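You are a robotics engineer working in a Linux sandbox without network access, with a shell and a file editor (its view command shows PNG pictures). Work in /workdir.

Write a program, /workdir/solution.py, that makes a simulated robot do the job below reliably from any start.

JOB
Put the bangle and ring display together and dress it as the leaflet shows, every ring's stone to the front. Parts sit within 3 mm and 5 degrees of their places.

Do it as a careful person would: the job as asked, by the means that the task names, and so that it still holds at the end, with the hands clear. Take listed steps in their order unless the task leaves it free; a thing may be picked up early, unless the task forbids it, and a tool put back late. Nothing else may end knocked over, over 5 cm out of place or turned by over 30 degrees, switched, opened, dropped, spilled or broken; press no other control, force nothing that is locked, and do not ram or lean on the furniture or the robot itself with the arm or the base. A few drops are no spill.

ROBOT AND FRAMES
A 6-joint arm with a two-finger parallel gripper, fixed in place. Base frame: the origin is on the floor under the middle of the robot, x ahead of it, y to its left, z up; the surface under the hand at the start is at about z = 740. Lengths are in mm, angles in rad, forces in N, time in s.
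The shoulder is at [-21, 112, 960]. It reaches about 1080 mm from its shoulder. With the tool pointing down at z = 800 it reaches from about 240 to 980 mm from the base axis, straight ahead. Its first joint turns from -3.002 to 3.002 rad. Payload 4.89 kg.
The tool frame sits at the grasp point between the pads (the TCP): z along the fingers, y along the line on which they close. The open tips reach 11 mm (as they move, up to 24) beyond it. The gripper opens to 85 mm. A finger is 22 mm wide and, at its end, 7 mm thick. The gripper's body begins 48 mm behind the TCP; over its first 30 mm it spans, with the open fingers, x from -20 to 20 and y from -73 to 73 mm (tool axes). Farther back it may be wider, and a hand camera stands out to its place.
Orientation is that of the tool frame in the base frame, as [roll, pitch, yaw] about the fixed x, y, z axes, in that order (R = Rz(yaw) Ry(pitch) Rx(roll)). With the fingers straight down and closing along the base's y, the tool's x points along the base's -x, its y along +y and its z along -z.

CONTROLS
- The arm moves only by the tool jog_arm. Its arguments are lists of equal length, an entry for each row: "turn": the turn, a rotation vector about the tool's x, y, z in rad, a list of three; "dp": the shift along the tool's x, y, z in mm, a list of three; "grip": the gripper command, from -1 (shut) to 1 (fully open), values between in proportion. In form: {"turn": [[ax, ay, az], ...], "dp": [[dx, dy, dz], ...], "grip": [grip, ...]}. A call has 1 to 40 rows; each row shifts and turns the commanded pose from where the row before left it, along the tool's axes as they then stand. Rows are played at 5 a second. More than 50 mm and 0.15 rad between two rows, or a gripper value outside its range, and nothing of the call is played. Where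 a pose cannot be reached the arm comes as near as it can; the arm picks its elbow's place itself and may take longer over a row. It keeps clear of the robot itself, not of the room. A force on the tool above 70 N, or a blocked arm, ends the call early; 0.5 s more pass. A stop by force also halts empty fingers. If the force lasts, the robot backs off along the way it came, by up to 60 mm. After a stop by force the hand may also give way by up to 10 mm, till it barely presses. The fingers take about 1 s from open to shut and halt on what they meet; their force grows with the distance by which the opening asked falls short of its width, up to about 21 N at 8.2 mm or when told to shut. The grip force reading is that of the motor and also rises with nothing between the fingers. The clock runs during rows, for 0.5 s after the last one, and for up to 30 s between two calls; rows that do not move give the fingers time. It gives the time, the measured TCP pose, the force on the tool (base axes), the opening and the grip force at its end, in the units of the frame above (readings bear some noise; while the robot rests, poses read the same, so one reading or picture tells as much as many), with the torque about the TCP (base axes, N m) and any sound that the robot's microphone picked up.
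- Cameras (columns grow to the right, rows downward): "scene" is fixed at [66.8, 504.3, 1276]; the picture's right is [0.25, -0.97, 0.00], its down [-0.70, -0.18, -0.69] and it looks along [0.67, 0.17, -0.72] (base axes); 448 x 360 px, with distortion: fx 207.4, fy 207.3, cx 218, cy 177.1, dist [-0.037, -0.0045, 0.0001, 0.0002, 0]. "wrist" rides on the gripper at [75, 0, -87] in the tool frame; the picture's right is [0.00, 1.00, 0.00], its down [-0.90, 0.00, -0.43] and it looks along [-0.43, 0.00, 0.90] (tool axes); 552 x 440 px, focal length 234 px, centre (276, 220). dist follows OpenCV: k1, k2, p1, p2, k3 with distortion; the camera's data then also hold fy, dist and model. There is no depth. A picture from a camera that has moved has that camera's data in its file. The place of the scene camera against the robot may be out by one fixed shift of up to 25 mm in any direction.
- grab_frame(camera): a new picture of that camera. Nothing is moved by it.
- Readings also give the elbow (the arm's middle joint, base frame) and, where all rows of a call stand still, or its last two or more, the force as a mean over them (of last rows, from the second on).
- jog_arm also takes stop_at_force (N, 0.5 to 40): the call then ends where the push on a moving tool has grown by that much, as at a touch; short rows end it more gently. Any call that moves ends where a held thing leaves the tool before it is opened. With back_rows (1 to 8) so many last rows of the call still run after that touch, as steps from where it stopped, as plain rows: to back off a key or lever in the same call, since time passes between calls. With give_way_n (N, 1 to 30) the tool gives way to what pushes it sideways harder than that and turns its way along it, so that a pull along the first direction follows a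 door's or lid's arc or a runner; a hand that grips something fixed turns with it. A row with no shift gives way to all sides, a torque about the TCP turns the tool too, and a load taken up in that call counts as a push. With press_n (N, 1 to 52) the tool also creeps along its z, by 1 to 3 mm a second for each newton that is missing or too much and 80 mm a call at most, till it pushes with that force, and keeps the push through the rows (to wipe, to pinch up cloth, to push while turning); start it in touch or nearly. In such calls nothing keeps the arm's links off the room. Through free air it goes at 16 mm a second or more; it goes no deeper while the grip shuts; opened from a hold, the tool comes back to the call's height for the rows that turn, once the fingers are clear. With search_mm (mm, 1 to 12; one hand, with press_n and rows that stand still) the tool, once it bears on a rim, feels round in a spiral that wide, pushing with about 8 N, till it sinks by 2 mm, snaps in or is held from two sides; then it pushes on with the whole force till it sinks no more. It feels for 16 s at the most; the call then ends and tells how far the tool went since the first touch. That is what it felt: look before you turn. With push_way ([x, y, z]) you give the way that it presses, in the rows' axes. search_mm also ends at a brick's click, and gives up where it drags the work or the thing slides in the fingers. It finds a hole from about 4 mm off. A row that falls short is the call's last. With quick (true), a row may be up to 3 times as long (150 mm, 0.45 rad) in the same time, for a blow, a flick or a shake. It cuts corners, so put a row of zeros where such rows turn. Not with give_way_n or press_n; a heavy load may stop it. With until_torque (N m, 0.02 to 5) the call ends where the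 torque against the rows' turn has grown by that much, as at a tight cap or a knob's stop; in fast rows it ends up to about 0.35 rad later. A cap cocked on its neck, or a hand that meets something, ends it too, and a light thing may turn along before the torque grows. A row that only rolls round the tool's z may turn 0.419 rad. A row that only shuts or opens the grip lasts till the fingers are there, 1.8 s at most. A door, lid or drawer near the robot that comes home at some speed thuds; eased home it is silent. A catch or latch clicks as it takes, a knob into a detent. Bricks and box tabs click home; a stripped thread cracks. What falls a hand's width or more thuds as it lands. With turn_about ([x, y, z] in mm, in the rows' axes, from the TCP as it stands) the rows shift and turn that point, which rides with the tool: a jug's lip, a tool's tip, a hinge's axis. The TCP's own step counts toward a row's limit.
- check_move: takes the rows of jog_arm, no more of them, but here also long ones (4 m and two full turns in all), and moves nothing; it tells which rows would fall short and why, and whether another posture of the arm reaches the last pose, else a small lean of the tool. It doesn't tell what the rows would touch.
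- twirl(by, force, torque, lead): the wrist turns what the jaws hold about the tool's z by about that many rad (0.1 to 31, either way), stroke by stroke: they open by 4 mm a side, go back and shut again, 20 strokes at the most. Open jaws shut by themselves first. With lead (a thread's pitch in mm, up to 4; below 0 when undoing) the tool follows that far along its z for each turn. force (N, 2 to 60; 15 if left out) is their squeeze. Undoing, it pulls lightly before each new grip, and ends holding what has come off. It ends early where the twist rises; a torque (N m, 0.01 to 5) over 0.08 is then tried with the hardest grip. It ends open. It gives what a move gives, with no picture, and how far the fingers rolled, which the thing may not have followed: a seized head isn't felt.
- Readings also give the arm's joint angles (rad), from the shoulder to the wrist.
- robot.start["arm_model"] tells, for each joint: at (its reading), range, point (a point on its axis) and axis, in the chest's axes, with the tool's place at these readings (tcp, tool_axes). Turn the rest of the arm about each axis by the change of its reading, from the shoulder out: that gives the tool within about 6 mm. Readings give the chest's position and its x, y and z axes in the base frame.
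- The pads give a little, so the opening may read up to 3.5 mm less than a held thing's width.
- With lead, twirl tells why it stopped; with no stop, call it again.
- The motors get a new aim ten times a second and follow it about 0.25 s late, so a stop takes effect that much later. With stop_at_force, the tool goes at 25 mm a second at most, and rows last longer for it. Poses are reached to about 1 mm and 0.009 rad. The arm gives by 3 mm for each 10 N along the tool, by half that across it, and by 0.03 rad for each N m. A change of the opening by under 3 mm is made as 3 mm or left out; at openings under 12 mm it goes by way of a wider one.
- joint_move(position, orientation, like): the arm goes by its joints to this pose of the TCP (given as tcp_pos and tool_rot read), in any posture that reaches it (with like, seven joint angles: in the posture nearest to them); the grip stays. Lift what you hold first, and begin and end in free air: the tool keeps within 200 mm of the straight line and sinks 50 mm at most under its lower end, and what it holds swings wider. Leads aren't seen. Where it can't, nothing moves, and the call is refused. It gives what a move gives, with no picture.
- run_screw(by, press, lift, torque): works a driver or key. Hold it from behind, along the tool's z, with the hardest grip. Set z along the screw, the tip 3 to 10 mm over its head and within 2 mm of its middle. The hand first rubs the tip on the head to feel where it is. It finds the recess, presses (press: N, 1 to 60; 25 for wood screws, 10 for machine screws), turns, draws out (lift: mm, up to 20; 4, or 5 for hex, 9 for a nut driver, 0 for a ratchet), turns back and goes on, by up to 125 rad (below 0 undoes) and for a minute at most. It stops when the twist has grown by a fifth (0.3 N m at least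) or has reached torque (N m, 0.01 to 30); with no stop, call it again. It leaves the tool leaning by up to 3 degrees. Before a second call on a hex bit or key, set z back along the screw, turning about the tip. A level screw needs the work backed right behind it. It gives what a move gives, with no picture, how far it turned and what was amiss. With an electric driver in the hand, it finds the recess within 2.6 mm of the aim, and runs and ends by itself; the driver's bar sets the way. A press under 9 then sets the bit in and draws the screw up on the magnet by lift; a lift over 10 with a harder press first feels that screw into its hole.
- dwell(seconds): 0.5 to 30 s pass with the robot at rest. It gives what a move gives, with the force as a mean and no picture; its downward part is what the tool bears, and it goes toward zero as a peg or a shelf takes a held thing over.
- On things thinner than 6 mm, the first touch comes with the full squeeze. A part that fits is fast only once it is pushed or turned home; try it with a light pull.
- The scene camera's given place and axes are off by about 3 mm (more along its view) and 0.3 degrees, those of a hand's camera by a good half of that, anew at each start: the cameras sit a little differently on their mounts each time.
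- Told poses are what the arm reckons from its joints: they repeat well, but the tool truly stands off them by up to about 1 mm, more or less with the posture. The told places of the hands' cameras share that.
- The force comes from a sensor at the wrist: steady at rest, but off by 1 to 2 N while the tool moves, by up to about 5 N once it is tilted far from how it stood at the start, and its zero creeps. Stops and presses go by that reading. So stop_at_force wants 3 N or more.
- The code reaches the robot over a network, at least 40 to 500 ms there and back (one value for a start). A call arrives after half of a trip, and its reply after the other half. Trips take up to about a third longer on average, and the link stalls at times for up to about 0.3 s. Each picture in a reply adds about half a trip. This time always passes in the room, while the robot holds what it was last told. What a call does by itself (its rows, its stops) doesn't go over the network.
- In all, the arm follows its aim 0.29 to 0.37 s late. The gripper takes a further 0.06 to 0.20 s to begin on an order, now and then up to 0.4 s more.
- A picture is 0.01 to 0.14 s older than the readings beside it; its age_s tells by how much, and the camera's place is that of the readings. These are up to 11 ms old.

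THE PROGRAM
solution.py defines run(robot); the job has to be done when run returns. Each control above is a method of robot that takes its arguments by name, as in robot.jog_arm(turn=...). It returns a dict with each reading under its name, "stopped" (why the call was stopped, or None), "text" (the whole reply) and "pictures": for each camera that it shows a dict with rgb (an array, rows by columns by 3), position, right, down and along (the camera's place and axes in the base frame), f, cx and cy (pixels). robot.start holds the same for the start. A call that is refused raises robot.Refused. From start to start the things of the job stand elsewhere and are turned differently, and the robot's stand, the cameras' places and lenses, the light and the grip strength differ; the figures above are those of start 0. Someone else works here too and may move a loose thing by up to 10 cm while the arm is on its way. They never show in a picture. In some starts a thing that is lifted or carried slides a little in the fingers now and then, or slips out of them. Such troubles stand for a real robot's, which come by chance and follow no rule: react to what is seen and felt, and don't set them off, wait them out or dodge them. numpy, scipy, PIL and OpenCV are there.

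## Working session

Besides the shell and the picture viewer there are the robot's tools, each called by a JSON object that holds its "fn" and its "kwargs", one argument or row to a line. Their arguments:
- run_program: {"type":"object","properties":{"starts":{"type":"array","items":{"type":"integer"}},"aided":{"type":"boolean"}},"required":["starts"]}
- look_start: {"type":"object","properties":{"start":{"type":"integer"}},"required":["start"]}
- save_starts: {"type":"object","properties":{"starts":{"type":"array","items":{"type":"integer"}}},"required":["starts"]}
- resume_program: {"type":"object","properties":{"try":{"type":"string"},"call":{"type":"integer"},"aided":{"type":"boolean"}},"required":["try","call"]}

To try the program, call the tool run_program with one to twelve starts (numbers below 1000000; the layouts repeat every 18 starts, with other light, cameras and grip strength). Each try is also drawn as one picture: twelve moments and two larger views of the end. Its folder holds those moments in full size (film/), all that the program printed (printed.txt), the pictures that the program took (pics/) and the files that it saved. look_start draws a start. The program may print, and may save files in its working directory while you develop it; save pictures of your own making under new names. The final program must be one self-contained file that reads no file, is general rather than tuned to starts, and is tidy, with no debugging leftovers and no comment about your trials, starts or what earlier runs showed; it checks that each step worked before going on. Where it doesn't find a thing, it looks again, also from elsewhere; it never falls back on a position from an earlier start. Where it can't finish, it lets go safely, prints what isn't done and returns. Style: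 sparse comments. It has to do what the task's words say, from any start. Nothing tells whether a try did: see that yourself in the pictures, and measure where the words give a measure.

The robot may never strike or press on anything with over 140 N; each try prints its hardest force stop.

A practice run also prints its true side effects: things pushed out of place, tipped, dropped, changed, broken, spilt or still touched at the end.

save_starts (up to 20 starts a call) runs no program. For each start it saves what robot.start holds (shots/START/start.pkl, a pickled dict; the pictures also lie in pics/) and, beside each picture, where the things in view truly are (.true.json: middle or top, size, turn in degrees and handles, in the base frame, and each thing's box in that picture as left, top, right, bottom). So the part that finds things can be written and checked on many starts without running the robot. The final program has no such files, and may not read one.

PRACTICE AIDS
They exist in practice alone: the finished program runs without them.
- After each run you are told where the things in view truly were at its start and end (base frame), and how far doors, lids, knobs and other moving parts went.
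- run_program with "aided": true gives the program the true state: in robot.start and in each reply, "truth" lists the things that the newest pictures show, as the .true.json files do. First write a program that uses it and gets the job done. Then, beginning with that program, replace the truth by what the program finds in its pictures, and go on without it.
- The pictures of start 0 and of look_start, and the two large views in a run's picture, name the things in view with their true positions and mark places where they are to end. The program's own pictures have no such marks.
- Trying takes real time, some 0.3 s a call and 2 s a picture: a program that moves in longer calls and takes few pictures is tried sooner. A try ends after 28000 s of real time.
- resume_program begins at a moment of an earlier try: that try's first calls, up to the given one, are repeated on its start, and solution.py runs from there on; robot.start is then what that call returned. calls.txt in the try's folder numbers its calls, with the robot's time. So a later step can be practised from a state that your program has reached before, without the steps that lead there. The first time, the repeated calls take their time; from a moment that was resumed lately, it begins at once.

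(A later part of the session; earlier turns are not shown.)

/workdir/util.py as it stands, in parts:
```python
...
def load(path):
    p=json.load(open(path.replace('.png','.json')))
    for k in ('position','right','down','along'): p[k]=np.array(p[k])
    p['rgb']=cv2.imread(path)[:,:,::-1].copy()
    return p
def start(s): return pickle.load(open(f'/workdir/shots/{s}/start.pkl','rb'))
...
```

```bash
cd /workdir; mkdir -p src; cat > src/a_geom.py <<'E'
"""Builds the bangle and ring display and dresses it as its leaflet shows."""
import itertools
from functools import lru_cache

import cv2
import numpy as np
from scipy.spatial.transform import Rotation

TABLE = 740.0
X, Y, Z = np.eye(3)


class Trouble(Exception):
    """A step did not work out."""


# ---------------------------------------------------------------- geometry

def unit(v):
    return np.asarray(v, float) / np.linalg.norm(v)


def pose(p=(0, 0, 0), R=None):
    T = np.eye(4)
    T[:3, 3] = p
    if R is not None:
        T[:3, :3] = R
    return T


def shift(x=0.0, y=0.0, z=0.0):
    return pose((x, y, z))


def spin(axis, degrees):
    return pose(R=cv2.Rodrigues(np.asarray(axis, float) * np.radians(degrees))[0])


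def inv(T):
    return pose(-T[:3, :3].T @ T[:3, 3], T[:3, :3].T)


def apply(T, P):
    return np.asarray(P, float) @ T[:3, :3].T + T[:3, 3]


def rotvec(R):
    return Rotation.from_matrix(R[:3, :3]).as_rotvec()


def angle(a, b):
    return np.degrees(np.arccos(np.clip(unit(a) @ unit(b), -1, 1)))


def heading(v):
    return np.degrees(np.arctan2(v[1], v[0]))


def flat(x, y, yaw, z=0.0):
    return shift(x, y, TABLE + z) @ spin(Z, yaw)


def blend(A, B, t):
    turn = Rotation.from_rotvec(t * rotvec(inv(A) @ B)).as_matrix()
    return pose(A[:3, 3] + t * (B[:3, 3] - A[:3, 3]), A[:3, :3] @ turn)


def circle(radius, z, n=32):
    a = np.arange(n) * 2 * np.pi / n
    return np.stack([radius * np.cos(a), radius * np.sin(a), np.full(n, float(z))], 1)


class Box:
    def __init__(self, size, at=None, colour=None):
        self.half = np.array(size, float) / 2
        self.at = np.eye(4) if at is None else at
        self.colour = colour
        self.corners = np.array(list(itertools.product((-1, 1), repeat=3))) * self.half
        self.reach = np.linalg.norm(self.half)

    def distance(self, P):
        d = np.abs(P) - self.half
        return np.linalg.norm(np.maximum(d, 0), axis=-1) + np.minimum(d.max(-1), 0)

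    def skin(self, step):
        axes = [np.linspace(-h, h, int(np.ceil(2 * h / step)) + 1) for h in self.half]
        P = np.stack(np.meshgrid(*axes), -1).reshape(-1, 3)
        return P[self.distance(P) > -1e-6]


class Round:
    """A cylinder, cone or tube along z, with radius low at its foot and high at its top."""

    def __init__(self, low, high, length, at=None, colour=None, bore=0.0):
        self.low, self.high, self.h, self.bore = low, high, length / 2, bore
        self.at = np.eye(4) if at is None else at
        self.colour = colour
        self.corners = np.vstack([circle(low, -self.h), circle(high, self.h)])
        self.reach = np.hypot(max(low, high), self.h)

    def radius(self, z):
        return self.low + (self.high - self.low) * np.clip(z / (2 * self.h) + 0.5, 0, 1)

    def distance(self, P):
        r = np.hypot(P[..., 0], P[..., 1])
        side = r - self.radius(P[..., 2])
        if self.bore:
            side = np.maximum(side, self.bore - r)
        end = np.abs(P[..., 2]) - self.h
        outside = np.hypot(np.maximum(side, 0), np.maximum(end, 0))
        return outside + np.minimum(np.maximum(side, end), 0)

    def skin(self, step):
        levels = np.linspace(-self.h, self.h, int(np.ceil(2 * self.h / step)) + 1)
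        hoops = [(self.radius(z), z) for z in levels]
        for z in (-self.h, self.h):
            hoops += [(r, z) for r in np.arange(self.bore, self.radius(z), step)]
        return np.vstack([circle(r, z, int(2 * np.pi * r / step) + 3) for r, z in hoops])


def skin(solids, step):
    return np.vstack([apply(s.at, s.skin(step)) for s in solids])


def placed(solids, T):
    return [(s, T @ s.at) for s in solids]


def distance(solids, P, far=60.0):
    """Distance of each point from the nearest of the placed solids, capped at far."""
    d = np.full(len(P), far)
    low, high = P.min(0), P.max(0)
    for s, T in solids:
        c = T[:3, 3]
        if np.linalg.norm(np.maximum(np.maximum(low - c, c - high), 0)) < s.reach + far:
            d = np.minimum(d, s.distance((P - c) @ T[:3, :3]))
    return d


# ---------------------------------------------------------------- the hand

def tip(width):
    """How far the finger tips reach beyond the TCP."""
    return float(np.interp(width, (0, 21, 30, 47, 60, 74, 85), (24, 24, 23.4, 21.3, 18.6, 15, 11)))


def link(a, b, depth, thickness):
    """A finger link between two (y, z) points."""
    a, b = np.array([0, *a]), np.array([0, *b])
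    along = unit(b - a)
    at = pose((a + b) / 2, np.array([X, np.cross(along, X), along]).T)
    return Box((depth, thickness, np.linalg.norm(b - a) + thickness * 0.7), at)


@lru_cache(None)
def hand(width):
    y, z = width / 2, tip(width)
    finger = [Box((22, 7, 38), shift(0, y + 3.5, z - 19)),
              link((y + 7, z - 19), (y + 24, z - 50), 14, 9),
              link((y + 7, z - 40), (y + 24, z - 51), 27, 12),
              link((y + 8, z - 44), (13, -78), 39, 13),
              link((y + 25, z - 51), (58 + 0.06 * width - (85 - width) * 0.02, -58 - 0.36 * width), 27, 13),
              link((31, -84), (58 + 0.06 * width, -58 - 0.36 * width), 20, 13)]
    mirrored = [Box(2 * s.half, spin(Z, 180) @ s.at) for s in finger]
    return finger + mirrored + [Box((40, 44, 14), shift(z=-55)),
                                Box((40, 76, 20), shift(z=-70)),
                                Round(39, 39, 90, shift(z=-123)),
                                Box((50, 16, 16), shift(55, 0, -108)),
                                Box((42, 42, 38), shift(83, 0, -103) @ spin(Y, -25.5))]
E
cat > t_hand.py <<'E'
import sys; sys.path.insert(0,'src')
from util import *
exec(open('src/a_geom.py').read())
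import glob,re
fs=sorted(glob.glob('runs/006_start0/pics/*scene.png'))[1:]
TT=[([251.2, 551.3, 1086.1],[3.136, 0.0, 1.822],85),([251.0, 551.4, 1086.2],[-3.14, 0.002, -2.89],85),([251.6, 550.8, 1085.9],[-3.14, 0.002, -2.89],30)]
def pr(p,P):
    Q=P-p['position'];z=Q@p['along'];x=Q@p['right']/z;y=Q@p['down']/z;r=x*x+y*y;d=p.get('dist',[0,0]);k=1+d[0]*r+d[1]*r*r
    return np.stack([x*k*p['f']+p['cx'],y*k*p['f']+p['cy']],1)
ims=[]
for f,(p_,r,w) in zip(fs,TT):
    p=load(f);T=pose(p_,Rotation.from_euler('xyz',r).as_matrix())
    im=cv2.resize(cv2.convertScaleAbs(p['rgb'][:,:,::-1],alpha=1.8),None,fx=2.2,fy=2.2,interpolation=cv2.INTER_CUBIC)
    for s,S in placed(hand(w),T):
        P=apply(S,s.corners)
        if ((P-p['position'])@p['along']).min()<30: continue
        cv2.polylines(im,[cv2.convexHull(((pr(p,P)+.5)*2.2).astype(np.int32))],True,(0,255,255),1)
    ims.append(im[:520,170:820])
cv2.imwrite('v/a.png',np.hstack(ims))
E
python3 t_hand.py
```

```text
(no output)
```

View /workdir/v/a.png

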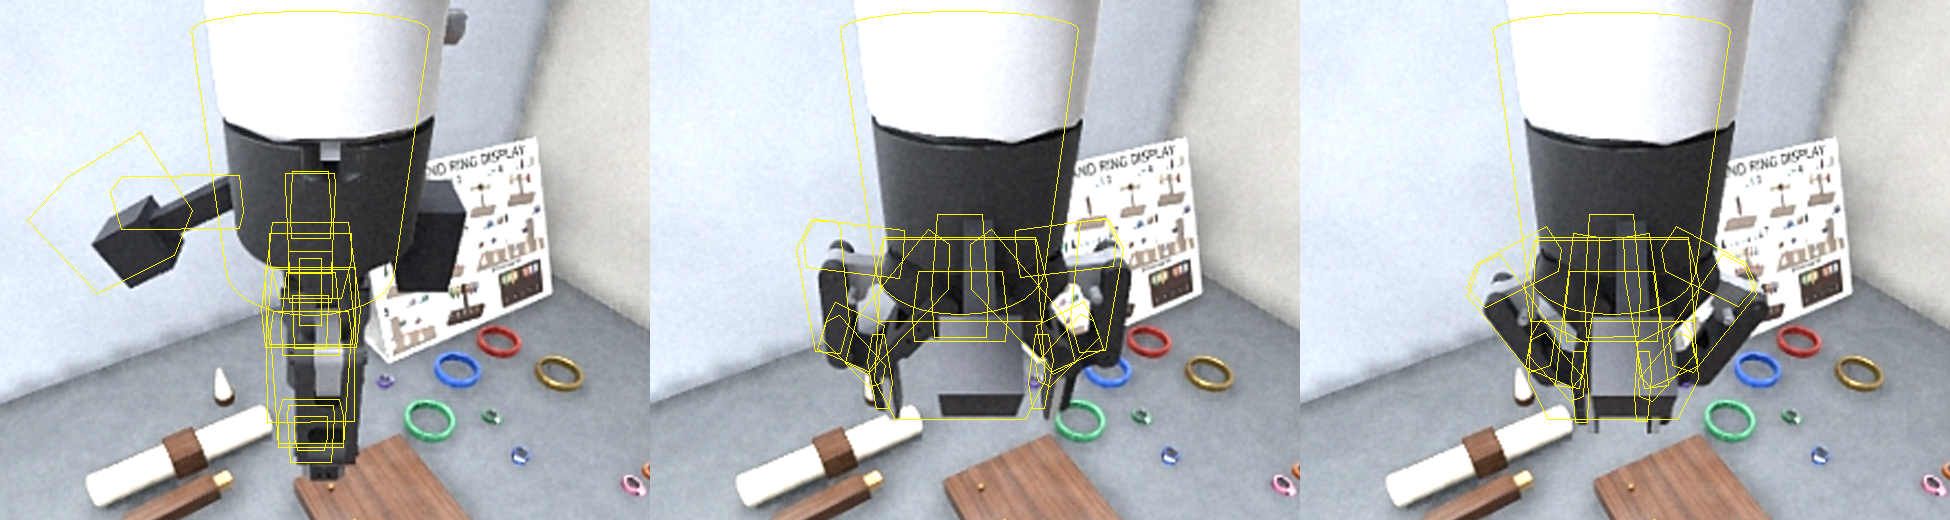

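```bash
cd /workdir; python3 - <<'E'
s=open('src/a_geom.py').read()
a=s.index('@lru_cache(None)\ndef hand')
s=s[:a]+'''@lru_cache(None)
def hand(width):
    y, z = width / 2, tip(width)
    knee = (53 + 0.14 * width, -58 - 0.32 * width)
    finger = [Box((22, 7, 38), shift(0, y + 3.5, z - 19)),
              link((y + 7, z - 19), (y + 24, z - 50), 14, 9),
              link((y + 7, z - 40), (y + 24, z - 51), 27, 12),
              link((y + 8, z - 44), (13, -78), 39, 13),
              link((y + 25, z - 51), knee, 27, 13),
              link((31, -84), knee, 20, 13)]
    mirrored = [Box(2 * s.half, spin(Z, 180) @ s.at) for s in finger]
    return finger + mirrored + [Box((40, 44, 14), shift(z=-55)),
                                Box((40, 76, 20), shift(z=-70)),
                                Round(39, 39, 90, shift(z=-123)),
                                Box((26, 40, 44), shift(-46, 0, -97)),
                                Box((44, 14, 14), shift(54, 0, -104) @ spin(Y, -25.5)),
                                Box((28, 40, 26), shift(80, 0, -97) @ spin(Y, -25.5))]
'''
open('src/a_geom.py','w').write(s)
s=open('t_hand.py').read()
s=s.replace("p=load(f);","p=load(f);p['position']=p['position']+[-3,4,11];")
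open('t_hand.py','w').write(s)
E
python3 t_hand.py
```

```text
(no output)
```

View /workdir/v/a.png

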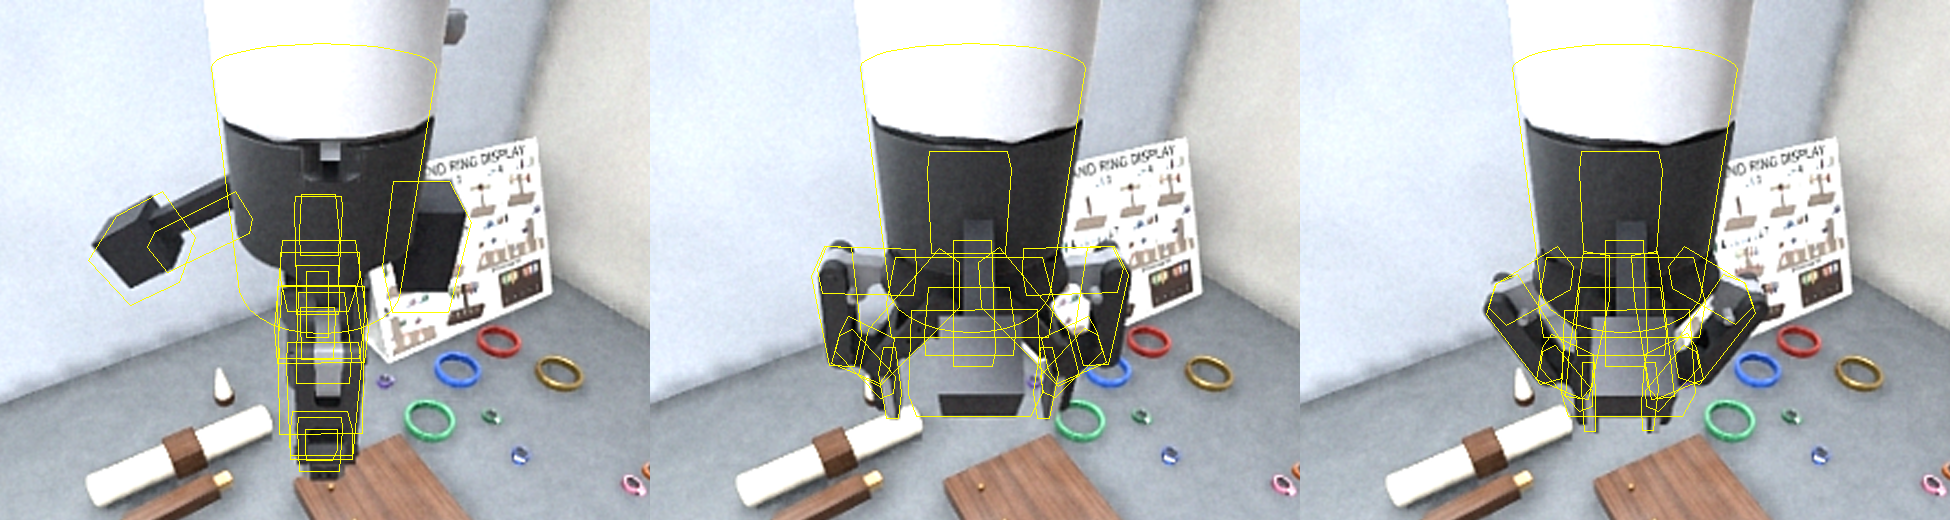

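```bash
cd /workdir; sed -i 's/Round(39, 39, 90, shift(z=-123))/Round(39, 39, 88, shift(z=-126))/; s/Box((44, 14, 14), shift(54, 0, -104) @ spin(Y, -25.5))/Box((44, 14, 14), shift(54, 0, -109) @ spin(Y, -25.5))/' src/a_geom.py
cat >> src/a_geom.py <<'E'


@lru_cache(None)
def hand_skin(width):
    """Points on the hand, and the room that each should be given."""
    solids = hand(width)
    room = [0, 1, 2, 2, 3, 3] * 2 + [2, 3, 4, 5, 5, 6]
    points = [skin([s], 6 + 1.5 * r) for s, r in zip(solids, room)]
    return np.vstack(points), np.concatenate([np.full(len(p), r) for p, r in zip(points, room)])
E
cat > src/b_parts.py <<'E'


# ---------------------------------------------------------------- the kit
# Board axes: x along the row of pins, y towards the socket, so the front is -y.

BOARD_TOP, PIN_HEIGHT, PIN_Y, SOCKET_Y = 30.0, 13.0, -48.0, 50.0
PIN_X = (-112.0, -56.0, 0.0, 56.0, 112.0)
POST_BODY, TENON, BLOCK, BAR_HALF, BAR_RADIUS = 120.0, 22.0, 46.0, 128.0, 22.0
BANGLE_RADIUS, BANGLE_BORE, BANGLE_WIDTH = 37.0, 30.0, 15.0
CONE_FOOT, CONE_LOW, CONE_HIGH = 14.0, 13.0, 2.5
RING_RADIUS, RING_BORE, RING_HEIGHT = 11.5, 9.0, 9.0
CONE_HEIGHTS = {'short': 52.0, 'medium': 68.0, 'tall': 84.0}

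# What the leaflet shows, in its order: places along the bar, and the pins from the left.
BANGLE_STEPS = ({'gilt': -54.0, 'red': 54.0}, {'green': -97.0, 'blue': 97.0})
CONE_ROW = ('short', 'medium', 'tall', 'medium', 'short')
RING_ROW = ('orange', 'blue', 'purple', 'green', 'pink')


@lru_cache(None)
def shape(kind, variant=None):
    if kind == 'board':
        pins = [Round(2.5, 2.5, PIN_HEIGHT, shift(x, PIN_Y, BOARD_TOP + PIN_HEIGHT / 2), 'gilt') for x in PIN_X]
        return [Box((300, 170, BOARD_TOP), shift(z=BOARD_TOP / 2), 'wood')] + pins
    if kind == 'post':
        tenons = [Box((16, 16, TENON), shift(z=s * (POST_BODY + TENON) / 2), 'beech') for s in (-1, 1)]
        return [Box((28, 28, POST_BODY), None, 'wood')] + tenons
    if kind == 'bar':
        arm = BAR_HALF - BLOCK / 2
        arms = [Round(BAR_RADIUS, BAR_RADIUS, arm, shift(s * (BAR_HALF - arm / 2)) @ spin(Y, 90), 'cream')
                for s in (-1, 1)]
        return [Box((BLOCK,) * 3, None, 'wood')] + arms
    if kind == 'bangle':
        return [Round(BANGLE_RADIUS, BANGLE_RADIUS, BANGLE_WIDTH, None, variant, BANGLE_BORE)]
    if kind == 'cone':
        h = CONE_HEIGHTS[variant]
        return [Round(15, 15, CONE_FOOT, shift(z=CONE_FOOT / 2), 'wood'),
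                Round(CONE_LOW, CONE_HIGH, h - CONE_FOOT, shift(z=(h + CONE_FOOT) / 2), 'cream')]
    if kind == 'ring':
        return [Round(RING_RADIUS, RING_RADIUS, RING_HEIGHT, None, variant, RING_BORE),
                Box((13.5, 3.5, 9), shift(y=-12.3), 'silver'),
                Round(5, 3, 5, shift(y=-16.5) @ spin(X, 90), variant)]
    if kind == 'leaflet':
        return [Box((423, 2, 303), spin(X, -29.6) @ shift(0, 1, 151.5), 'paper'),
                Box((423, 165, 2), shift(0, 82.5, 1), 'paper')]
    raise ValueError(kind)


class Part:
    def __init__(self, kind, variant=None, T=None):
        self.kind, self.variant, self.T = kind, variant, T
        self.shape = shape(kind, variant)
        self.fitted = False

    def __str__(self):
        return f'{self.variant} {self.kind}' if self.variant else self.kind

    def solids(self, T=None):
        return placed(self.shape, self.T if T is None else T)


@lru_cache(None)
def part_skin(kind, variant):
    return skin(shape(kind, variant), 5 if kind in ('ring', 'cone') else 8)
E
cat > src/c_arm.py <<'E'


# ---------------------------------------------------------------- the arm

class Linkage:
    """Kinematics of the six joints, elbow up and wrist unflipped."""

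    def __init__(self, start):
        model = start['arm_model']
        self.joints = [i for i, (low, high) in enumerate(model['range']) if high > low]
        self.low, self.high = np.array(model['range'])[self.joints].T
        P = np.array(model['point'])[self.joints]
        n = np.array(model['axis'])[self.joints][1]
        in_plane = P - np.outer((P - P[0]) @ n, n)
        self.base = P[0] + start['chest position']
        self.upper, self.fore, self.wrist = (np.linalg.norm(in_plane[i + 1] - in_plane[i]) for i in (1, 2, 3))
        self.wrist = np.linalg.norm(P[5] - P[4]) if self.wrist < 1 else self.wrist
        self.wrist = np.linalg.norm(in_plane[5] - in_plane[3])
        self.side = (P[5] - P[0]) @ n
        self.length = np.linalg.norm(model['tcp'] - P[5])

    def chain(self, q):
        e = np.array([np.cos(q[0]), np.sin(q[0]), 0])
        n = np.array([-e[1], e[0], 0])
        elbow = self.base + self.upper * (e * np.sin(q[1]) + Z * np.cos(q[1]))
        knuckle = elbow + self.fore * (e * np.sin(q[1] + q[2]) + Z * np.cos(q[1] + q[2]))
        rise = q[3] - q[1] - q[2]
        u = e * np.cos(rise) + Z * np.sin(rise)
        z = (e * np.sin(rise) - Z * np.cos(rise)) * np.sin(q[4]) + n * np.cos(q[4])
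        return n, u, z, elbow, knuckle, knuckle + self.side * n + self.wrist * u

    def forward(self, q):
        _, u, z, _, _, wrist = self.chain(q)
        x = -u * np.cos(q[5]) - np.cross(z, u) * np.sin(q[5])
        return pose(wrist + self.length * z, np.array([x, np.cross(z, x), z]).T)

    def inverse(self, T, spare=0.06):
        x, z = T[:3, 0], T[:3, 2]
        w = T[:3, 3] - self.length * z - self.base
        r = np.hypot(w[0], w[1])
        if r < self.side + 40:
            return None
        pan = np.arctan2(w[1], w[0]) - np.arcsin(self.side / r)
        e = np.array([np.cos(pan), np.sin(pan), 0])
        n = np.array([-e[1], e[0], 0])
        if abs(z @ n) > 0.95:
            return None
        u = unit(np.cross(z, n))
        a, b = (w - self.wrist * u) @ e, (w - self.wrist * u)[2]
        c = (a * a + b * b - self.upper ** 2 - self.fore ** 2) / (2 * self.upper * self.fore)
        if abs(c) > 1 or u @ e < -0.3:
            return None
        elbow = np.arccos(c)
        lift = np.arctan2(a, b) - np.arctan2(self.fore * np.sin(elbow), self.upper + self.fore * c)
        q = np.array([pan, lift, elbow, lift + elbow + np.arctan2(u[2], u @ e), np.arccos(z @ n),
                      np.arctan2(-x @ np.cross(z, u), -x @ u)])
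        return q if np.all((q > self.low + spare) & (q < self.high - spare)) else None

    def spheres(self, q):
        """Centres and radii that cover the upper arm and forearm, and the wrist."""
        n, u, z, elbow, knuckle, wrist = self.chain(q)

        def string(*runs):
            P = [np.linspace(a, b, count) for a, b, count, _ in runs]
            return np.vstack(P), np.concatenate([np.full(count, r) for _, _, count, r in runs])

        corner = knuckle + self.side * n
        inner = string((self.base - 150 * Z, self.base + 20 * Z, 4, 75),
                       (self.base + 138 * n, elbow + 138 * n, 11, 62),
                       (elbow - 20 * n, elbow + 138 * n, 4, 62))
        forearm = string((elbow, knuckle, 13, 46))
        outer = string((knuckle - 25 * n, corner, 6, 47), (corner - 25 * u, wrist, 5, 47),
                       (wrist - 25 * z, wrist + 70 * z, 4, 44))
        return inner, forearm, outer


class Arm:
    """Moves the robot and keeps its latest readings."""

    def __init__(self, robot):
        self.robot = robot
        self.links = Linkage(robot.start)
        self.read(robot.start)
        self.aim = self.T
        self.grip = 1.0

    def read(self, reply):
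        self.reply = reply
        self.T = pose(reply['tcp_pos'], Rotation.from_euler('xyz', reply['tool_rot']).as_matrix())
        self.q = np.array(reply['joint angles'])[self.links.joints]
        self.width = reply['width']
        self.force = np.array(reply['force'])
        return reply['stopped']

    def follow(self, poses, **options):
        """Plays one row for each pose; returns why it stopped, or None."""
        for i in range(0, len(poses), 40):
            chunk = poses[i:i + 40]
            steps = [inv(a) @ b for a, b in zip([self.aim] + chunk, chunk)]
            stopped = self.read(self.robot.jog_arm(turn=[rotvec(s).tolist() for s in steps],
                                                   dp=[s[:3, 3].tolist() for s in steps],
                                                   grip=[self.grip] * len(steps), **options))
            off = np.linalg.norm(self.T[:3, 3] - chunk[-1][:3, 3])
            if stopped or 'press_n' in options or off > 4:
                self.aim = self.T
            else:
                self.aim = blend(chunk[-1], self.T, 0.3)
            if stopped:
                return stopped
        return None

    def line(self, T, step=25.0, rest=1, **options):
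        D = inv(self.aim) @ T
        n = int(max(np.linalg.norm(D[:3, 3]) / step, np.linalg.norm(rotvec(D)) / 0.1)) + 1
        return self.follow([blend(self.aim, T, (i + 1) / n) for i in range(n)] + [T] * rest, **options)

    def run_path(self, path, T):
        """Follows a joint path that ends at the pose T, easing in and out of each corner."""
        poses = []
        for a, b in zip(path, path[1:]):
            probe = [self.links.forward(a + (b - a) * t) for t in np.linspace(0, 1, 13)]
            steps = [inv(A) @ B for A, B in zip(probe, probe[1:])]
            rate = max(max(np.linalg.norm(s[:3, 3]) / 44, np.linalg.norm(rotvec(s)) / 0.13) for s in steps)
            n = int(12 * rate) + 3
            speed = np.minimum(np.minimum(np.arange(1, n + 1), np.arange(n, 0, -1)), 2.0)
            poses += [self.links.forward(a + (b - a) * t) for t in np.cumsum(speed) / speed.sum()]
        return self.follow(poses[:-1] + [T, T])

    def jaws(self, opening):
        self.grip = float(np.clip(opening / 42.5 - 1, -1, 1))
        return self.follow([self.aim] * 2)


# ---------------------------------------------------------------- room and routes

class Room:
    """What stands where, and how the arm gets round it."""

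    def __init__(self, links):
        self.links = links
        self.parts = []
        self.fixed = placed([Box((390, 380, 200), shift(-5, 0, links.base[2] - 260))], np.eye(4))

    def solids(self, without=()):
        return self.fixed + [s for p in self.parts if p not in without and p.T is not None for s in p.solids()]

    def gap(self, T, width, solids, load=None, load_solids=None, q=None):
        """Least clearance of arm, hand and load at the tool pose T: from things, and from the table."""
        q = self.links.inverse(T) if q is None else q
        if q is None:
            return -99.0, -99.0
        points, room = hand_skin(int(round(width)))
        P = apply(T, points)
        things, table = (distance(solids, P) - room).min(), (P[:, 2] - room).min() - TABLE
        if load is not None:
            L = apply(T, load)
            things = min(things, distance(solids if load_solids is None else load_solids, L).min())
            P = np.vstack([P[::5], L[::3]])
        else:
            P = P[::5]
        inner, forearm, outer = self.links.spheres(q)
        C, r = (np.concatenate(v) for v in zip(inner, forearm, outer))
        things = min(things, (distance(solids, C[4:], 130.0) - r[4:]).min() - 4)
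        table = min(table, (C[4:, 2] - r[4:]).min() - TABLE - 12)
        for A, spare, (B, radii) in ((P, 12, inner), (P, 8, forearm), (outer[0], 60, inner)):
            apart = np.linalg.norm(A[:, None] - B, axis=2) - radii
            things = min(things, apart.min() - spare)
        return things, table

    def passable(self, a, b, need, width, solids, load):
        A, B = self.links.forward(a), self.links.forward(b)
        turn = np.abs(b - a)
        n = int((np.linalg.norm(A[:3, 3] - B[:3, 3]) + 130 * turn[3:].sum() + 150 * turn[:3].sum()) / 22) + 2
        for t in sorted(np.arange(1, n) / n, key=lambda t: (t * n) % 4):
            q = a + (b - a) * t
            T = self.links.forward(q)
            things, table = self.gap(T, width, solids, load, q=q)
            if load is not None:
                table = min(table, apply(T, load)[:, 2].min() - TABLE)
            if min(things, table) < need(T):
                return False
        return True

    def raised(self, q, height):
        T = shift(z=height) @ self.links.forward(q)
        inward = unit((self.links.base - T[:3, 3]) * (1, 1, 0))
        for pull in range(0, 240, 20):
            r = self.links.inverse(pose(inward * pull) @ T, 0.0)
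            if r is not None and r[2] > min(q[2], 0.45) and abs(r[5] - q[5]) < 1.5:
                return r
        return q

    def route(self, start, goal, width, load=None, without=(), margin=22.0):
        """A joint path with room to spare, as low as will do, or None."""
        solids = self.solids(without)
        ends = []
        for q in (start, goal):
            T = self.links.forward(q)
            gap = min(self.gap(T, width, solids, load, q=q))
            if load is not None:
                gap = min(gap, apply(T, load)[:, 2].min() - TABLE)
            ends.append((T[:3, 3], gap))

        def need(T):
            return min(margin, *(0.7 * min(gap, margin) - 1.5 + 0.12 * np.linalg.norm(T[:3, 3] - p)
                                 for p, gap in ends))

        known = {}

        def works(path):
            for a, b in zip(path, path[1:]):
                key = a.tobytes() + b.tobytes()
                if key not in known:
                    known[key] = self.passable(a, b, need, width, solids, load)
                if not known[key]:
                    return False
            return True

        def tidy(path):
            return [q for i, q in enumerate(path) if i == 0 or np.abs(q - path[i - 1]).max() > 1e-6]

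        z0, z1 = ends[0][0][2], ends[1][0][2]
        if works([start, goal]):
            return [start, goal]
        levels = TABLE + np.array([70, 110, 160, 220, 290, 360])
        for level in levels:
            path = tidy([start, self.raised(start, max(level - z0, 0)), self.raised(goal, max(level - z1, 0)), goal])
            if works(path):
                return path
        random = np.random.default_rng(0)

        def nearby(q):
            T = self.links.forward(q)
            T = pose(random.normal(0, 60, 3) + (0, 0, 70) - T[:3, 2] * random.uniform(0, 90)) @ T
            r = self.links.inverse(T @ spin(unit(random.normal(size=3)), random.uniform(0, 25)))
            return r if r is not None and abs(r[5] - q[5]) < 1.5 else q

        for _ in range(150):
            a, b = nearby(start), nearby(goal)
            if works([start, a]) and works([b, goal]):
                for level in levels[1::2]:
                    middle = [self.raised(q, max(level - self.links.forward(q)[2, 3], 0)) for q in (a, b)]
                    path = tidy([start, a, *middle, b, goal])
                    if works(path):
                        return path
        return None
E
python3 - <<'E'
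s=open('/workdir/src/c_arm.py').read()
s=s.replace("""        self.upper, self.fore, self.wrist = (np.linalg.norm(in_plane[i + 1] - in_plane[i]) for i in (1, 2, 3))
        self.wrist = np.linalg.norm(P[5] - P[4]) if self.wrist < 1 else self.wrist
        self.wrist = np.linalg.norm(in_plane[5] - in_plane[3])
""","""        self.upper, self.fore, self.wrist = (np.linalg.norm(in_plane[j] - in_plane[i])
                                             for i, j in ((1, 2), (2, 3), (3, 5)))
""")
open('/workdir/src/c_arm.py','w').write(s)
E
cat > t_kin.py <<'E'
from util import *
import time
for f in ('a_geom','b_parts','c_arm'): exec(open(f'src/{f}.py').read())
d=start(0);L=Linkage(d);print(L.base,L.upper,L.fore,L.wrist,L.side,L.length)
for p,r,q in (([783.1, 346.6, 1010.0],[3.136, 0.747, -2.434],[0.171, 0.532, 1.578, 2.779, 1.213, -0.412]),([251.2, 551.3, 1086.1],[3.136, 0.0, 1.822],[1.007, 0.187, 1.511, 1.702, 1.574, 2.325])):
    T=pose(p,Rotation.from_euler('xyz',r).as_matrix());print(L.inverse(T)-q,(L.forward(np.array(q))-T)[:3].round(3))
R=Room(L);t=time.time();print(R.gap(T,85,R.solids()),len(hand_skin(85)[0]))
t=time.time()
for i in range(100):R.gap(T,85,R.solids())
print(time.time()-t)
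E
python3 t_kin.py
cat src/a_geom.py src/b_parts.py src/c_arm.py > solution.py; cat >> solution.py <<'E'

def downward(x,y,z,yaw,tilt=0):
    return shift(x,y,z)@spin(Z,yaw)@spin(X,180)@spin(Y,tilt)
def run(robot):
    A=Arm(robot); R=Room(A.links)
    tr=robot.start['truth']
    b=[t for t in tr if t['name']=='display board'][0]['centre']
    az=heading(np.array(b)-A.links.base)
    def go(T):
        q=A.links.inverse(T)
        if q is None: print('no ik'); return
        s=A.run_path(R.route(A.q,q,85),T)
        if s: print(s)
        robot.grab_frame(camera='wrist')
    for y in (-135,-45,45,135): go(downward(b[0],b[1],1100,az+180+y))
    for y,t in ((135,-10),(45,20),(-45,-20),(-135,10)):
        go(downward(b[0],b[1],770,az+180+y,t)@shift(-40,0,-150))
E
```

```text
[ 60.    0.  959.9] 425.00871101197663 391.95819622915445 141.4103966798699 134.01134000000002 142.00003521126322
[ 0.04976207  0.2035595  -0.05054822  0.16774708  0.02911143  0.04086462] [[-1.0000e-03  1.0000e-03  0.0000e+00 -1.9883e+01]
 [-0.0000e+00  1.0000e-03 -2.0000e-03 -3.8703e+01]
 [ 1.0000e-03 -1.0000e-03 -1.0000e-03  9.8284e+01]]
[-0.00081236 -0.03360375  0.30573715  0.27220645  0.00062883  0.00077249] [[-2.00000e-03 -0.00000e+00 -1.00000e-03  2.17810e+01]
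 [-0.00000e+00  2.00000e-03  0.00000e+00  3.54810e+01]
 [ 0.00000e+00 -0.00000e+00 -0.00000e+00  1.00243e+02]]
(np.float64(54.0), np.float64(145.89999999999998)) 1583
0.07882094383239746
```

```bash
cd /workdir; python3 - <<'E'
s=open('/workdir/src/c_arm.py').read()
a=s.index("        P = np.array(model['point'])");b=s.index("    def chain")
s=s[:a]+"""        P, axes = (np.array(model[key])[self.joints] for key in ('point', 'axis'))
        self.base = P[0] + start['chest position']
        self.upper, self.fore = (np.linalg.norm(np.cross(P[i + 1] - P[i], axes[1])) for i in (1, 2))
        self.side = (P[4] - P[0]) @ axes[1]
        self.wrist = abs((P[5] - P[3]) @ axes[4])
        self.length = abs((model['tcp'] - P[4]) @ axes[5])

"""+s[b:]
open('/workdir/src/c_arm.py','w').write(s)
t=open('solution.py').read(); open('h_survey.py','w').write(t[t.index('\ndef downward'):])
E
python3 t_kin.py; cat src/a_geom.py src/b_parts.py src/c_arm.py h_survey.py > solution.py
```

```text
[ 60.    0.  959.9] 425.01389607460646 391.9629780899793 99.98572000000003 134.03216 241.99544
[-0.00119134  0.00011821 -0.00194209 -0.00135247 -0.00279798 -0.00134461] [[-0.001  0.001  0.    -0.618]
 [-0.     0.001 -0.002  0.183]
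 [ 0.001 -0.001 -0.001 -0.878]]
[-0.0001733  -0.00149258  0.00203892  0.00061694  0.00063144  0.00141155] [[-0.002 -0.    -0.001  0.114]
 [-0.     0.002  0.     0.65 ]
 [ 0.    -0.    -0.     0.087]]
(np.float64(54.0), np.float64(145.89999999999998)) 1583
0.07347249984741211
```

{"fn": "run_program", "kwargs": {
  "starts": [0,4,5,7,10,12,13,17],
  "aided": true
}}

```text
start 0: the program ran to its end; ended at 31 s after 16 calls; force stops 0; side effects: none; picture: runs/007_start0/film.png
truly, at the start (base frame, mm): display board middle [330.0, 456.0, 761.0], turned -138.0 degrees; square post middle [317.0, 760.0, 754.0], turned 48.0 degrees; bangle bar middle [393.0, 778.0, 763.0], turned -46.0 degrees; jade bangle middle [552.0, 451.0, 747.0], turned -50.0 degrees; gilt bangle middle [711.0, 245.0, 747.0], turned -64.0 degrees; carnelian bangle middle [773.0, 343.0, 747.0], turned -38.0 degrees; lapis bangle middle [677.0, 413.0, 747.0], turned -65.0 degrees; short ring cone middle [227.0, 537.0, 766.0], turned -99.0 degrees; orange enamel ring middle [535.0, 131.0, 744.0], turned -37.0 degrees; medium ring cone middle [258.0, 602.0, 774.0], turned -91.0 degrees; blue enamel ring middle [520.0, 317.0, 744.0], turned -106.0 degrees; tall ring cone middle [234.0, 752.0, 782.0], turned -119.0 degrees; purple enamel ring middle [623.0, 526.0, 744.0], turned 27.0 degrees; medium ring cone middle [520.0, 773.0, 774.0], turned 103.0 degrees; green enamel ring middle [586.0, 356.0, 744.0], turned -25.0 degrees; short ring cone middle [565.0, 613.0, 766.0], turned -18.0 degrees
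truly, at the end (base frame, mm): display board middle [330.0, 456.0, 761.0], turned -138.0 degrees; square post middle [317.0, 760.0, 754.0], turned 48.0 degrees; bangle bar middle [393.0, 778.0, 763.0], turned -46.0 degrees; jade bangle middle [552.0, 451.0, 747.0], turned -50.0 degrees; carnelian bangle middle [773.0, 343.0, 747.0], turned -38.0 degrees; lapis bangle middle [677.0, 413.0, 747.0], turned -65.0 degrees; short ring cone middle [227.0, 537.0, 766.0], turned -99.0 degrees; orange enamel ring middle [535.0, 131.0, 744.0], turned -37.0 degrees; medium ring cone middle [258.0, 602.0, 774.0], turned -91.0 degrees; blue enamel ring middle [520.0, 317.0, 744.0], turned -106.0 degrees; tall ring cone middle [234.0, 752.0, 782.0], turned -119.0 degrees; purple enamel ring middle [623.0, 526.0, 744.0], turned 27.0 degrees; medium ring cone middle [520.0, 773.0, 774.0], turned 103.0 degrees; green enamel ring middle [586.0, 356.0, 744.0], turned -25.0 degrees; short ring cone middle [565.0, 613.0, 766.0], turned -18.0 degrees; pink enamel ring middle [505.0, 165.0, 744.0], turned -37.0 degrees

start 4: the program ran to its end; ended at 35 s after 16 calls; force stops 0; side effects: none; picture: runs/007_start4/film.png
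truly, at the start (base frame, mm): display board middle [533.0, -547.0, 761.0], turned -132.0 degrees; square post middle [756.0, -402.0, 754.0], turned -76.0 degrees; bangle bar middle [916.0, -514.0, 763.0], turned 52.0 degrees; jade bangle middle [455.0, -792.0, 747.0], turned -122.0 degrees; gilt bangle middle [299.0, -816.0, 747.0], turned -124.0 degrees; carnelian bangle middle [403.0, -910.0, 747.0], turned -134.0 degrees; lapis bangle middle [364.0, -731.0, 747.0], turned -129.0 degrees; short ring cone middle [634.0, -286.0, 766.0], turned 98.0 degrees; orange enamel ring middle [196.0, -694.0, 744.0], turned -77.0 degrees; medium ring cone middle [425.0, -344.0, 774.0], turned -59.0 degrees; blue enamel ring middle [313.0, -577.0, 744.0], turned 164.0 degrees; tall ring cone middle [868.0, -245.0, 782.0], turned 64.0 degrees; purple enamel ring middle [582.0, -702.0, 744.0], turned 63.0 degrees; medium ring cone middle [738.0, -280.0, 774.0], turned -4.0 degrees; green enamel ring middle [290.0, -644.0, 744.0], turned -177.0 degrees; short ring cone middle [448.0, -418.0, 766.0], turned -99.0 degrees
truly, at the end (base frame, mm): display board middle [533.0, -547.0, 761.0], turned -132.0 degrees; bangle bar middle [916.0, -514.0, 763.0], turned 52.0 degrees; jade bangle middle [455.0, -792.0, 747.0], turned -122.0 degrees; gilt bangle middle [299.0, -816.0, 747.0], turned -124.0 degrees; carnelian bangle middle [403.0, -910.0, 747.0], turned -134.0 degrees; lapis bangle middle [364.0, -731.0, 747.0], turned -129.0 degrees; short ring cone middle [634.0, -286.0, 766.0], turned 98.0 degrees; orange enamel ring middle [196.0, -694.0, 744.0], turned -77.0 degrees; medium ring cone middle [425.0, -344.0, 774.0], turned -59.0 degrees; blue enamel ring middle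 [313.0, -577.0, 744.0], turned 164.0 degrees; tall ring cone middle [868.0, -245.0, 782.0], turned 64.0 degrees; purple enamel ring middle [582.0, -702.0, 744.0], turned 63.0 degrees; green enamel ring middle [290.0, -644.0, 744.0], turned -177.0 degrees; short ring cone middle [448.0, -418.0, 766.0], turned -99.0 degrees; pink enamel ring middle [221.0, -635.0, 744.0], turned -102.0 degrees; leaflet middle [650.0, -892.0, 873.0], turned -138.0 degrees

start 5: the program ran to its end; ended at 31 s after 16 calls; force stops 0; side effects: none; picture: runs/007_start5/film.png
truly, at the start (base frame, mm): display board middle [292.0, 414.0, 761.0], turned 56.0 degrees; square post middle [119.0, 717.0, 754.0], turned 65.0 degrees; bangle bar middle [471.0, 692.0, 763.0], turned 12.0 degrees; jade bangle middle [644.0, 455.0, 747.0], turned -60.0 degrees; gilt bangle middle [608.0, 277.0, 747.0], turned -132.0 degrees; carnelian bangle middle [728.0, 304.0, 747.0], turned -66.0 degrees; lapis bangle middle [562.0, 377.0, 747.0], turned -45.0 degrees; short ring cone middle [72.0, 477.0, 766.0], turned 166.0 degrees; orange enamel ring middle [494.0, 98.0, 744.0], turned -9.0 degrees; medium ring cone middle [115.0, 554.0, 774.0], turned 52.0 degrees; blue enamel ring middle [435.0, 261.0, 744.0], turned -46.0 degrees; tall ring cone middle [53.0, 681.0, 782.0], turned 45.0 degrees; purple enamel ring middle [482.0, 398.0, 744.0], turned 27.0 degrees; medium ring cone middle [246.0, 581.0, 774.0], turned 107.0 degrees; green enamel ring middle [499.0, 336.0, 744.0], turned -156.0 degrees; short ring cone middle [194.0, 527.0, 766.0], turned 20.0 degrees
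truly, at the end (base frame, mm): display board middle [292.0, 414.0, 761.0], turned 56.0 degrees; square post middle [119.0, 717.0, 754.0], turned 65.0 degrees; bangle bar middle [471.0, 692.0, 763.0], turned 12.0 degrees; jade bangle middle [644.0, 455.0, 747.0], turned -60.0 degrees; gilt bangle middle [608.0, 277.0, 747.0], turned -132.0 degrees; carnelian bangle middle [728.0, 304.0, 747.0], turned -66.0 degrees; lapis bangle middle [562.0, 377.0, 747.0], turned -45.0 degrees; short ring cone middle [72.0, 477.0, 766.0], turned 166.0 degrees; orange enamel ring middle [494.0, 98.0, 744.0], turned -9.0 degrees; medium ring cone middle [115.0, 554.0, 774.0], turned 52.0 degrees; blue enamel ring middle [435.0, 261.0, 744.0], turned -46.0 degrees; tall ring cone middle [53.0, 681.0, 782.0], turned 45.0 degrees; purple enamel ring middle [482.0, 398.0, 744.0], turned 27.0 degrees; medium ring cone middle [246.0, 581.0, 774.0], turned 107.0 degrees; green enamel ring middle [499.0, 336.0, 744.0], turned -156.0 degrees; short ring cone middle [194.0, 527.0, 766.0], turned 20.0 degrees

start 7: the program ran to its end; ended at 31 s after 16 calls; force stops 0; side effects: none; picture: runs/007_start7/film.png
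truly, at the start (base frame, mm): display board middle [289.0, 412.0, 761.0], turned 43.0 degrees; square post middle [227.0, 634.0, 754.0], turned 74.0 degrees; bangle bar middle [459.0, 721.0, 763.0], turned 24.0 degrees; jade bangle middle [649.0, 464.0, 747.0], turned -30.0 degrees; gilt bangle middle [667.0, 289.0, 747.0], turned 6.0 degrees; carnelian bangle middle [764.0, 351.0, 747.0], turned -44.0 degrees; lapis bangle middle [533.0, 412.0, 747.0], turned -46.0 degrees; short ring cone middle [-27.0, 652.0, 766.0], turned 63.0 degrees; orange enamel ring middle [461.0, 213.0, 744.0], turned 153.0 degrees; medium ring cone middle [185.0, 764.0, 774.0], turned -168.0 degrees; blue enamel ring middle [486.0, 487.0, 744.0], turned -100.0 degrees; tall ring cone middle [191.0, 522.0, 782.0], turned -20.0 degrees; purple enamel ring middle [544.0, 618.0, 744.0], turned 55.0 degrees; medium ring cone middle [253.0, 841.0, 774.0], turned 105.0 degrees; green enamel ring middle [404.0, 242.0, 744.0], turned -80.0 degrees; short ring cone middle [25.0, 769.0, 766.0], turned 64.0 degrees
truly, at the end (base frame, mm): display board middle [289.0, 412.0, 761.0], turned 43.0 degrees; square post middle [227.0, 634.0, 754.0], turned 74.0 degrees; bangle bar middle [459.0, 721.0, 763.0], turned 24.0 degrees; jade bangle middle [649.0, 464.0, 747.0], turned -30.0 degrees; gilt bangle middle [667.0, 289.0, 747.0], turned 6.0 degrees; carnelian bangle middle [764.0, 351.0, 747.0], turned -44.0 degrees; lapis bangle middle [533.0, 412.0, 747.0], turned -46.0 degrees; short ring cone middle [-27.0, 652.0, 766.0], turned 63.0 degrees; orange enamel ring middle [461.0, 213.0, 744.0], turned 153.0 degrees; medium ring cone middle [185.0, 764.0, 774.0], turned -168.0 degrees;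 blue enamel ring middle [486.0, 487.0, 744.0], turned -100.0 degrees; tall ring cone middle [191.0, 522.0, 782.0], turned -20.0 degrees; purple enamel ring middle [544.0, 618.0, 744.0], turned 55.0 degrees; medium ring cone middle [253.0, 841.0, 774.0], turned 105.0 degrees; green enamel ring middle [404.0, 242.0, 744.0], turned -80.0 degrees; short ring cone middle [25.0, 769.0, 766.0], turned 64.0 degrees

start 10: the program ran to its end; ended at 30 s after 16 calls; force stops 0; side effects: none; picture: runs/007_start10/film.png
truly, at the start (base frame, mm): display board middle [357.0, 320.0, 761.0], turned -125.0 degrees; square post middle [234.0, 688.0, 754.0], turned 39.0 degrees; bangle bar middle [362.0, 748.0, 763.0], turned 138.0 degrees; jade bangle middle [694.0, 385.0, 747.0], turned -43.0 degrees; gilt bangle middle [690.0, 230.0, 747.0], turned -48.0 degrees; carnelian bangle middle [798.0, 288.0, 747.0], turned 2.0 degrees; lapis bangle middle [614.0, 309.0, 747.0], turned -33.0 degrees; short ring cone middle [447.0, 507.0, 766.0], turned -49.0 degrees; orange enamel ring middle [728.0, 128.0, 744.0], turned -58.0 degrees; medium ring cone middle [170.0, 546.0, 774.0], turned 104.0 degrees; blue enamel ring middle [527.0, 252.0, 744.0], turned -6.0 degrees; tall ring cone middle [89.0, 634.0, 782.0], turned 50.0 degrees; purple enamel ring middle [584.0, 547.0, 744.0], turned 105.0 degrees; medium ring cone middle [266.0, 485.0, 774.0], turned -2.0 degrees; green enamel ring middle [557.0, 194.0, 744.0], turned -79.0 degrees; short ring cone middle [508.0, 522.0, 766.0], turned 111.0 degrees
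truly, at the end (base frame, mm): display board middle [357.0, 320.0, 761.0], turned -125.0 degrees; square post middle [234.0, 688.0, 754.0], turned 39.0 degrees; bangle bar middle [362.0, 748.0, 763.0], turned 138.0 degrees; jade bangle middle [694.0, 385.0, 747.0], turned -43.0 degrees; gilt bangle middle [690.0, 230.0, 747.0], turned -48.0 degrees; carnelian bangle middle [798.0, 288.0, 747.0], turned 2.0 degrees; lapis bangle middle [614.0, 309.0, 747.0], turned -33.0 degrees; short ring cone middle [447.0, 507.0, 766.0], turned -49.0 degrees; orange enamel ring middle [728.0, 128.0, 744.0], turned -58.0 degrees; medium ring cone middle [170.0, 546.0, 774.0], turned 104.0 degrees; blue enamel ring middle [527.0, 252.0, 744.0], turned -6.0 degrees; tall ring cone middle [89.0, 634.0, 782.0], turned 50.0 degrees; purple enamel ring middle [584.0, 547.0, 744.0], turned 105.0 degrees; medium ring cone middle [266.0, 485.0, 774.0], turned -2.0 degrees; green enamel ring middle [557.0, 194.0, 744.0], turned -79.0 degrees; short ring cone middle [508.0, 522.0, 766.0], turned 111.0 degrees

start 12: the program ran to its end; ended at 40 s after 16 calls; force stops 0; side effects: none; picture: runs/007_start12/film.png
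truly, at the start (base frame, mm): display board middle [596.0, 527.0, 761.0], turned 136.0 degrees; square post middle [490.0, 821.0, 754.0], turned 11.0 degrees; bangle bar middle [691.0, 797.0, 763.0], turned -46.0 degrees; jade bangle middle [846.0, 480.0, 747.0], turned -52.0 degrees; gilt bangle middle [843.0, 303.0, 747.0], turned -41.0 degrees; carnelian bangle middle [916.0, 387.0, 747.0], turned -58.0 degrees; lapis bangle middle [765.0, 394.0, 747.0], turned -33.0 degrees; short ring cone middle [319.0, 558.0, 766.0], turned 150.0 degrees; orange enamel ring middle [806.0, 186.0, 744.0], turned -34.0 degrees; medium ring cone middle [268.0, 641.0, 774.0], turned 30.0 degrees; blue enamel ring middle [550.0, 311.0, 744.0], turned -70.0 degrees; tall ring cone middle [661.0, 730.0, 782.0], turned 118.0 degrees; purple enamel ring middle [760.0, 602.0, 744.0], turned 8.0 degrees; medium ring cone middle [421.0, 469.0, 774.0], turned -2.0 degrees; green enamel ring middle [605.0, 274.0, 744.0], turned -55.0 degrees; short ring cone middle [425.0, 700.0, 766.0], turned 11.0 degrees
truly, at the end (base frame, mm): display board middle [596.0, 527.0, 761.0], turned 136.0 degrees; square post middle [490.0, 821.0, 754.0], turned 11.0 degrees; bangle bar middle [691.0, 797.0, 763.0], turned -46.0 degrees; jade bangle middle [846.0, 480.0, 747.0], turned -52.0 degrees; gilt bangle middle [843.0, 303.0, 747.0], turned -41.0 degrees; carnelian bangle middle [916.0, 387.0, 747.0], turned -58.0 degrees; lapis bangle middle [765.0, 394.0, 747.0], turned -33.0 degrees; short ring cone middle [319.0, 558.0, 766.0], turned 150.0 degrees; medium ring cone middle [268.0, 641.0, 774.0], turned 30.0 degrees; blue enamel ring middle [550.0, 311.0, 744.0], turned -70.0 degrees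; tall ring cone middle [661.0, 730.0, 782.0], turned 118.0 degrees; purple enamel ring middle [760.0, 602.0, 744.0], turned 8.0 degrees; medium ring cone middle [421.0, 469.0, 774.0], turned -2.0 degrees; green enamel ring middle [605.0, 274.0, 744.0], turned -55.0 degrees; short ring cone middle [425.0, 700.0, 766.0], turned 11.0 degrees; pink enamel ring middle [666.0, 244.0, 744.0], turned 176.0 degrees

start 13: the program ran to its end; ended at 35 s after 16 calls; force stops 0; side effects: none; picture: runs/007_start13/film.png
truly, at the start (base frame, mm): display board middle [446.0, 470.0, 761.0], turned -133.0 degrees; square post middle [437.0, 849.0, 754.0], turned 64.0 degrees; bangle bar middle [602.0, 892.0, 763.0], turned -78.0 degrees; jade bangle middle [799.0, 492.0, 747.0], turned -38.0 degrees; gilt bangle middle [811.0, 292.0, 747.0], turned -50.0 degrees; carnelian bangle middle [905.0, 358.0, 747.0], turned -54.0 degrees; lapis bangle middle [686.0, 418.0, 747.0], turned -28.0 degrees; short ring cone middle [316.0, 707.0, 766.0], turned 30.0 degrees; orange enamel ring middle [715.0, 171.0, 744.0], turned -24.0 degrees; medium ring cone middle [392.0, 766.0, 774.0], turned 129.0 degrees; blue enamel ring middle [587.0, 361.0, 744.0], turned -50.0 degrees; tall ring cone middle [505.0, 678.0, 782.0], turned -153.0 degrees; purple enamel ring middle [635.0, 613.0, 744.0], turned 46.0 degrees; medium ring cone middle [241.0, 716.0, 774.0], turned 19.0 degrees; green enamel ring middle [636.0, 285.0, 744.0], turned -66.0 degrees; short ring cone middle [278.0, 610.0, 766.0], turned -84.0 degrees
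truly, at the end (base frame, mm): display board middle [446.0, 470.0, 761.0], turned -133.0 degrees; square post middle [437.0, 849.0, 754.0], turned 64.0 degrees; bangle bar middle [602.0, 892.0, 763.0], turned -78.0 degrees; jade bangle middle [799.0, 492.0, 747.0], turned -38.0 degrees; gilt bangle middle [811.0, 292.0, 747.0], turned -50.0 degrees; carnelian bangle middle [905.0, 358.0, 747.0], turned -54.0 degrees; lapis bangle middle [686.0, 418.0, 747.0], turned -28.0 degrees; short ring cone middle [316.0, 707.0, 766.0], turned 30.0 degrees; medium ring cone middle [392.0, 766.0, 774.0], turned 129.0 degrees; blue enamel ring middle [587.0, 361.0, 744.0], turned -50.0 degrees; tall ring cone middle [505.0, 678.0, 782.0], turned -153.0 degrees; purple enamel ring middle [635.0, 613.0, 744.0], turned 46.0 degrees; medium ring cone middle [241.0, 716.0, 774.0], turned 19.0 degrees; short ring cone middle [278.0, 610.0, 766.0], turned -84.0 degrees; pink enamel ring middle [720.0, 312.0, 744.0], turned 130.0 degrees

start 17: the program ran to its end; ended at 37 s after 16 calls; force stops 0; side effects: none; picture: runs/007_start17/film.png
truly, at the start (base frame, mm): display board middle [667.0, 294.0, 761.0], turned -90.0 degrees; square post middle [743.0, 588.0, 754.0], turned 21.0 degrees; bangle bar middle [891.0, 419.0, 763.0], turned -117.0 degrees; jade bangle middle [785.0, 68.0, 747.0], turned -114.0 degrees; gilt bangle middle [672.0, -44.0, 747.0], turned -90.0 degrees; carnelian bangle middle [787.0, -65.0, 747.0], turned -97.0 degrees; lapis bangle middle [663.0, 83.0, 747.0], turned -95.0 degrees; short ring cone middle [521.0, 223.0, 766.0], turned -104.0 degrees; orange enamel ring middle [524.0, -8.0, 744.0], turned -87.0 degrees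; medium ring cone middle [430.0, 484.0, 774.0], turned -5.0 degrees; blue enamel ring middle [466.0, 179.0, 744.0], turned -128.0 degrees; tall ring cone middle [530.0, 506.0, 782.0], turned -100.0 degrees; purple enamel ring middle [802.0, 214.0, 744.0], turned -7.0 degrees; medium ring cone middle [932.0, 631.0, 774.0], turned -149.0 degrees; green enamel ring middle [507.0, 127.0, 744.0], turned -112.0 degrees; short ring cone middle [547.0, 641.0, 766.0], turned 49.0 degrees
truly, at the end (base frame, mm): display board middle [667.0, 294.0, 761.0], turned -90.0 degrees; square post middle [743.0, 588.0, 754.0], turned 21.0 degrees; bangle bar middle [891.0, 419.0, 763.0], turned -117.0 degrees; jade bangle middle [785.0, 68.0, 747.0], turned -114.0 degrees; gilt bangle middle [672.0, -44.0, 747.0], turned -90.0 degrees; carnelian bangle middle [787.0, -65.0, 747.0], turned -97.0 degrees; lapis bangle middle [663.0, 83.0, 747.0], turned -95.0 degrees; short ring cone middle [521.0, 223.0, 766.0], turned -104.0 degrees; orange enamel ring middle [524.0, -8.0, 744.0], turned -87.0 degrees; medium ring cone middle [430.0, 484.0, 774.0], turned -5.0 degrees; blue enamel ring middle [466.0, 179.0, 744.0], turned -128.0 degrees; tall ring cone middle [530.0, 506.0, 782.0], turned -100.0 degrees; purple enamel ring middle [802.0, 214.0, 744.0], turned -7.0 degrees; medium ring cone middle [932.0, 631.0, 774.0], turned -149.0 degrees; green enamel ring middle [507.0, 127.0, 744.0], turned -112.0 degrees; short ring cone middle [547.0, 641.0, 766.0], turned 49.0 degrees
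```

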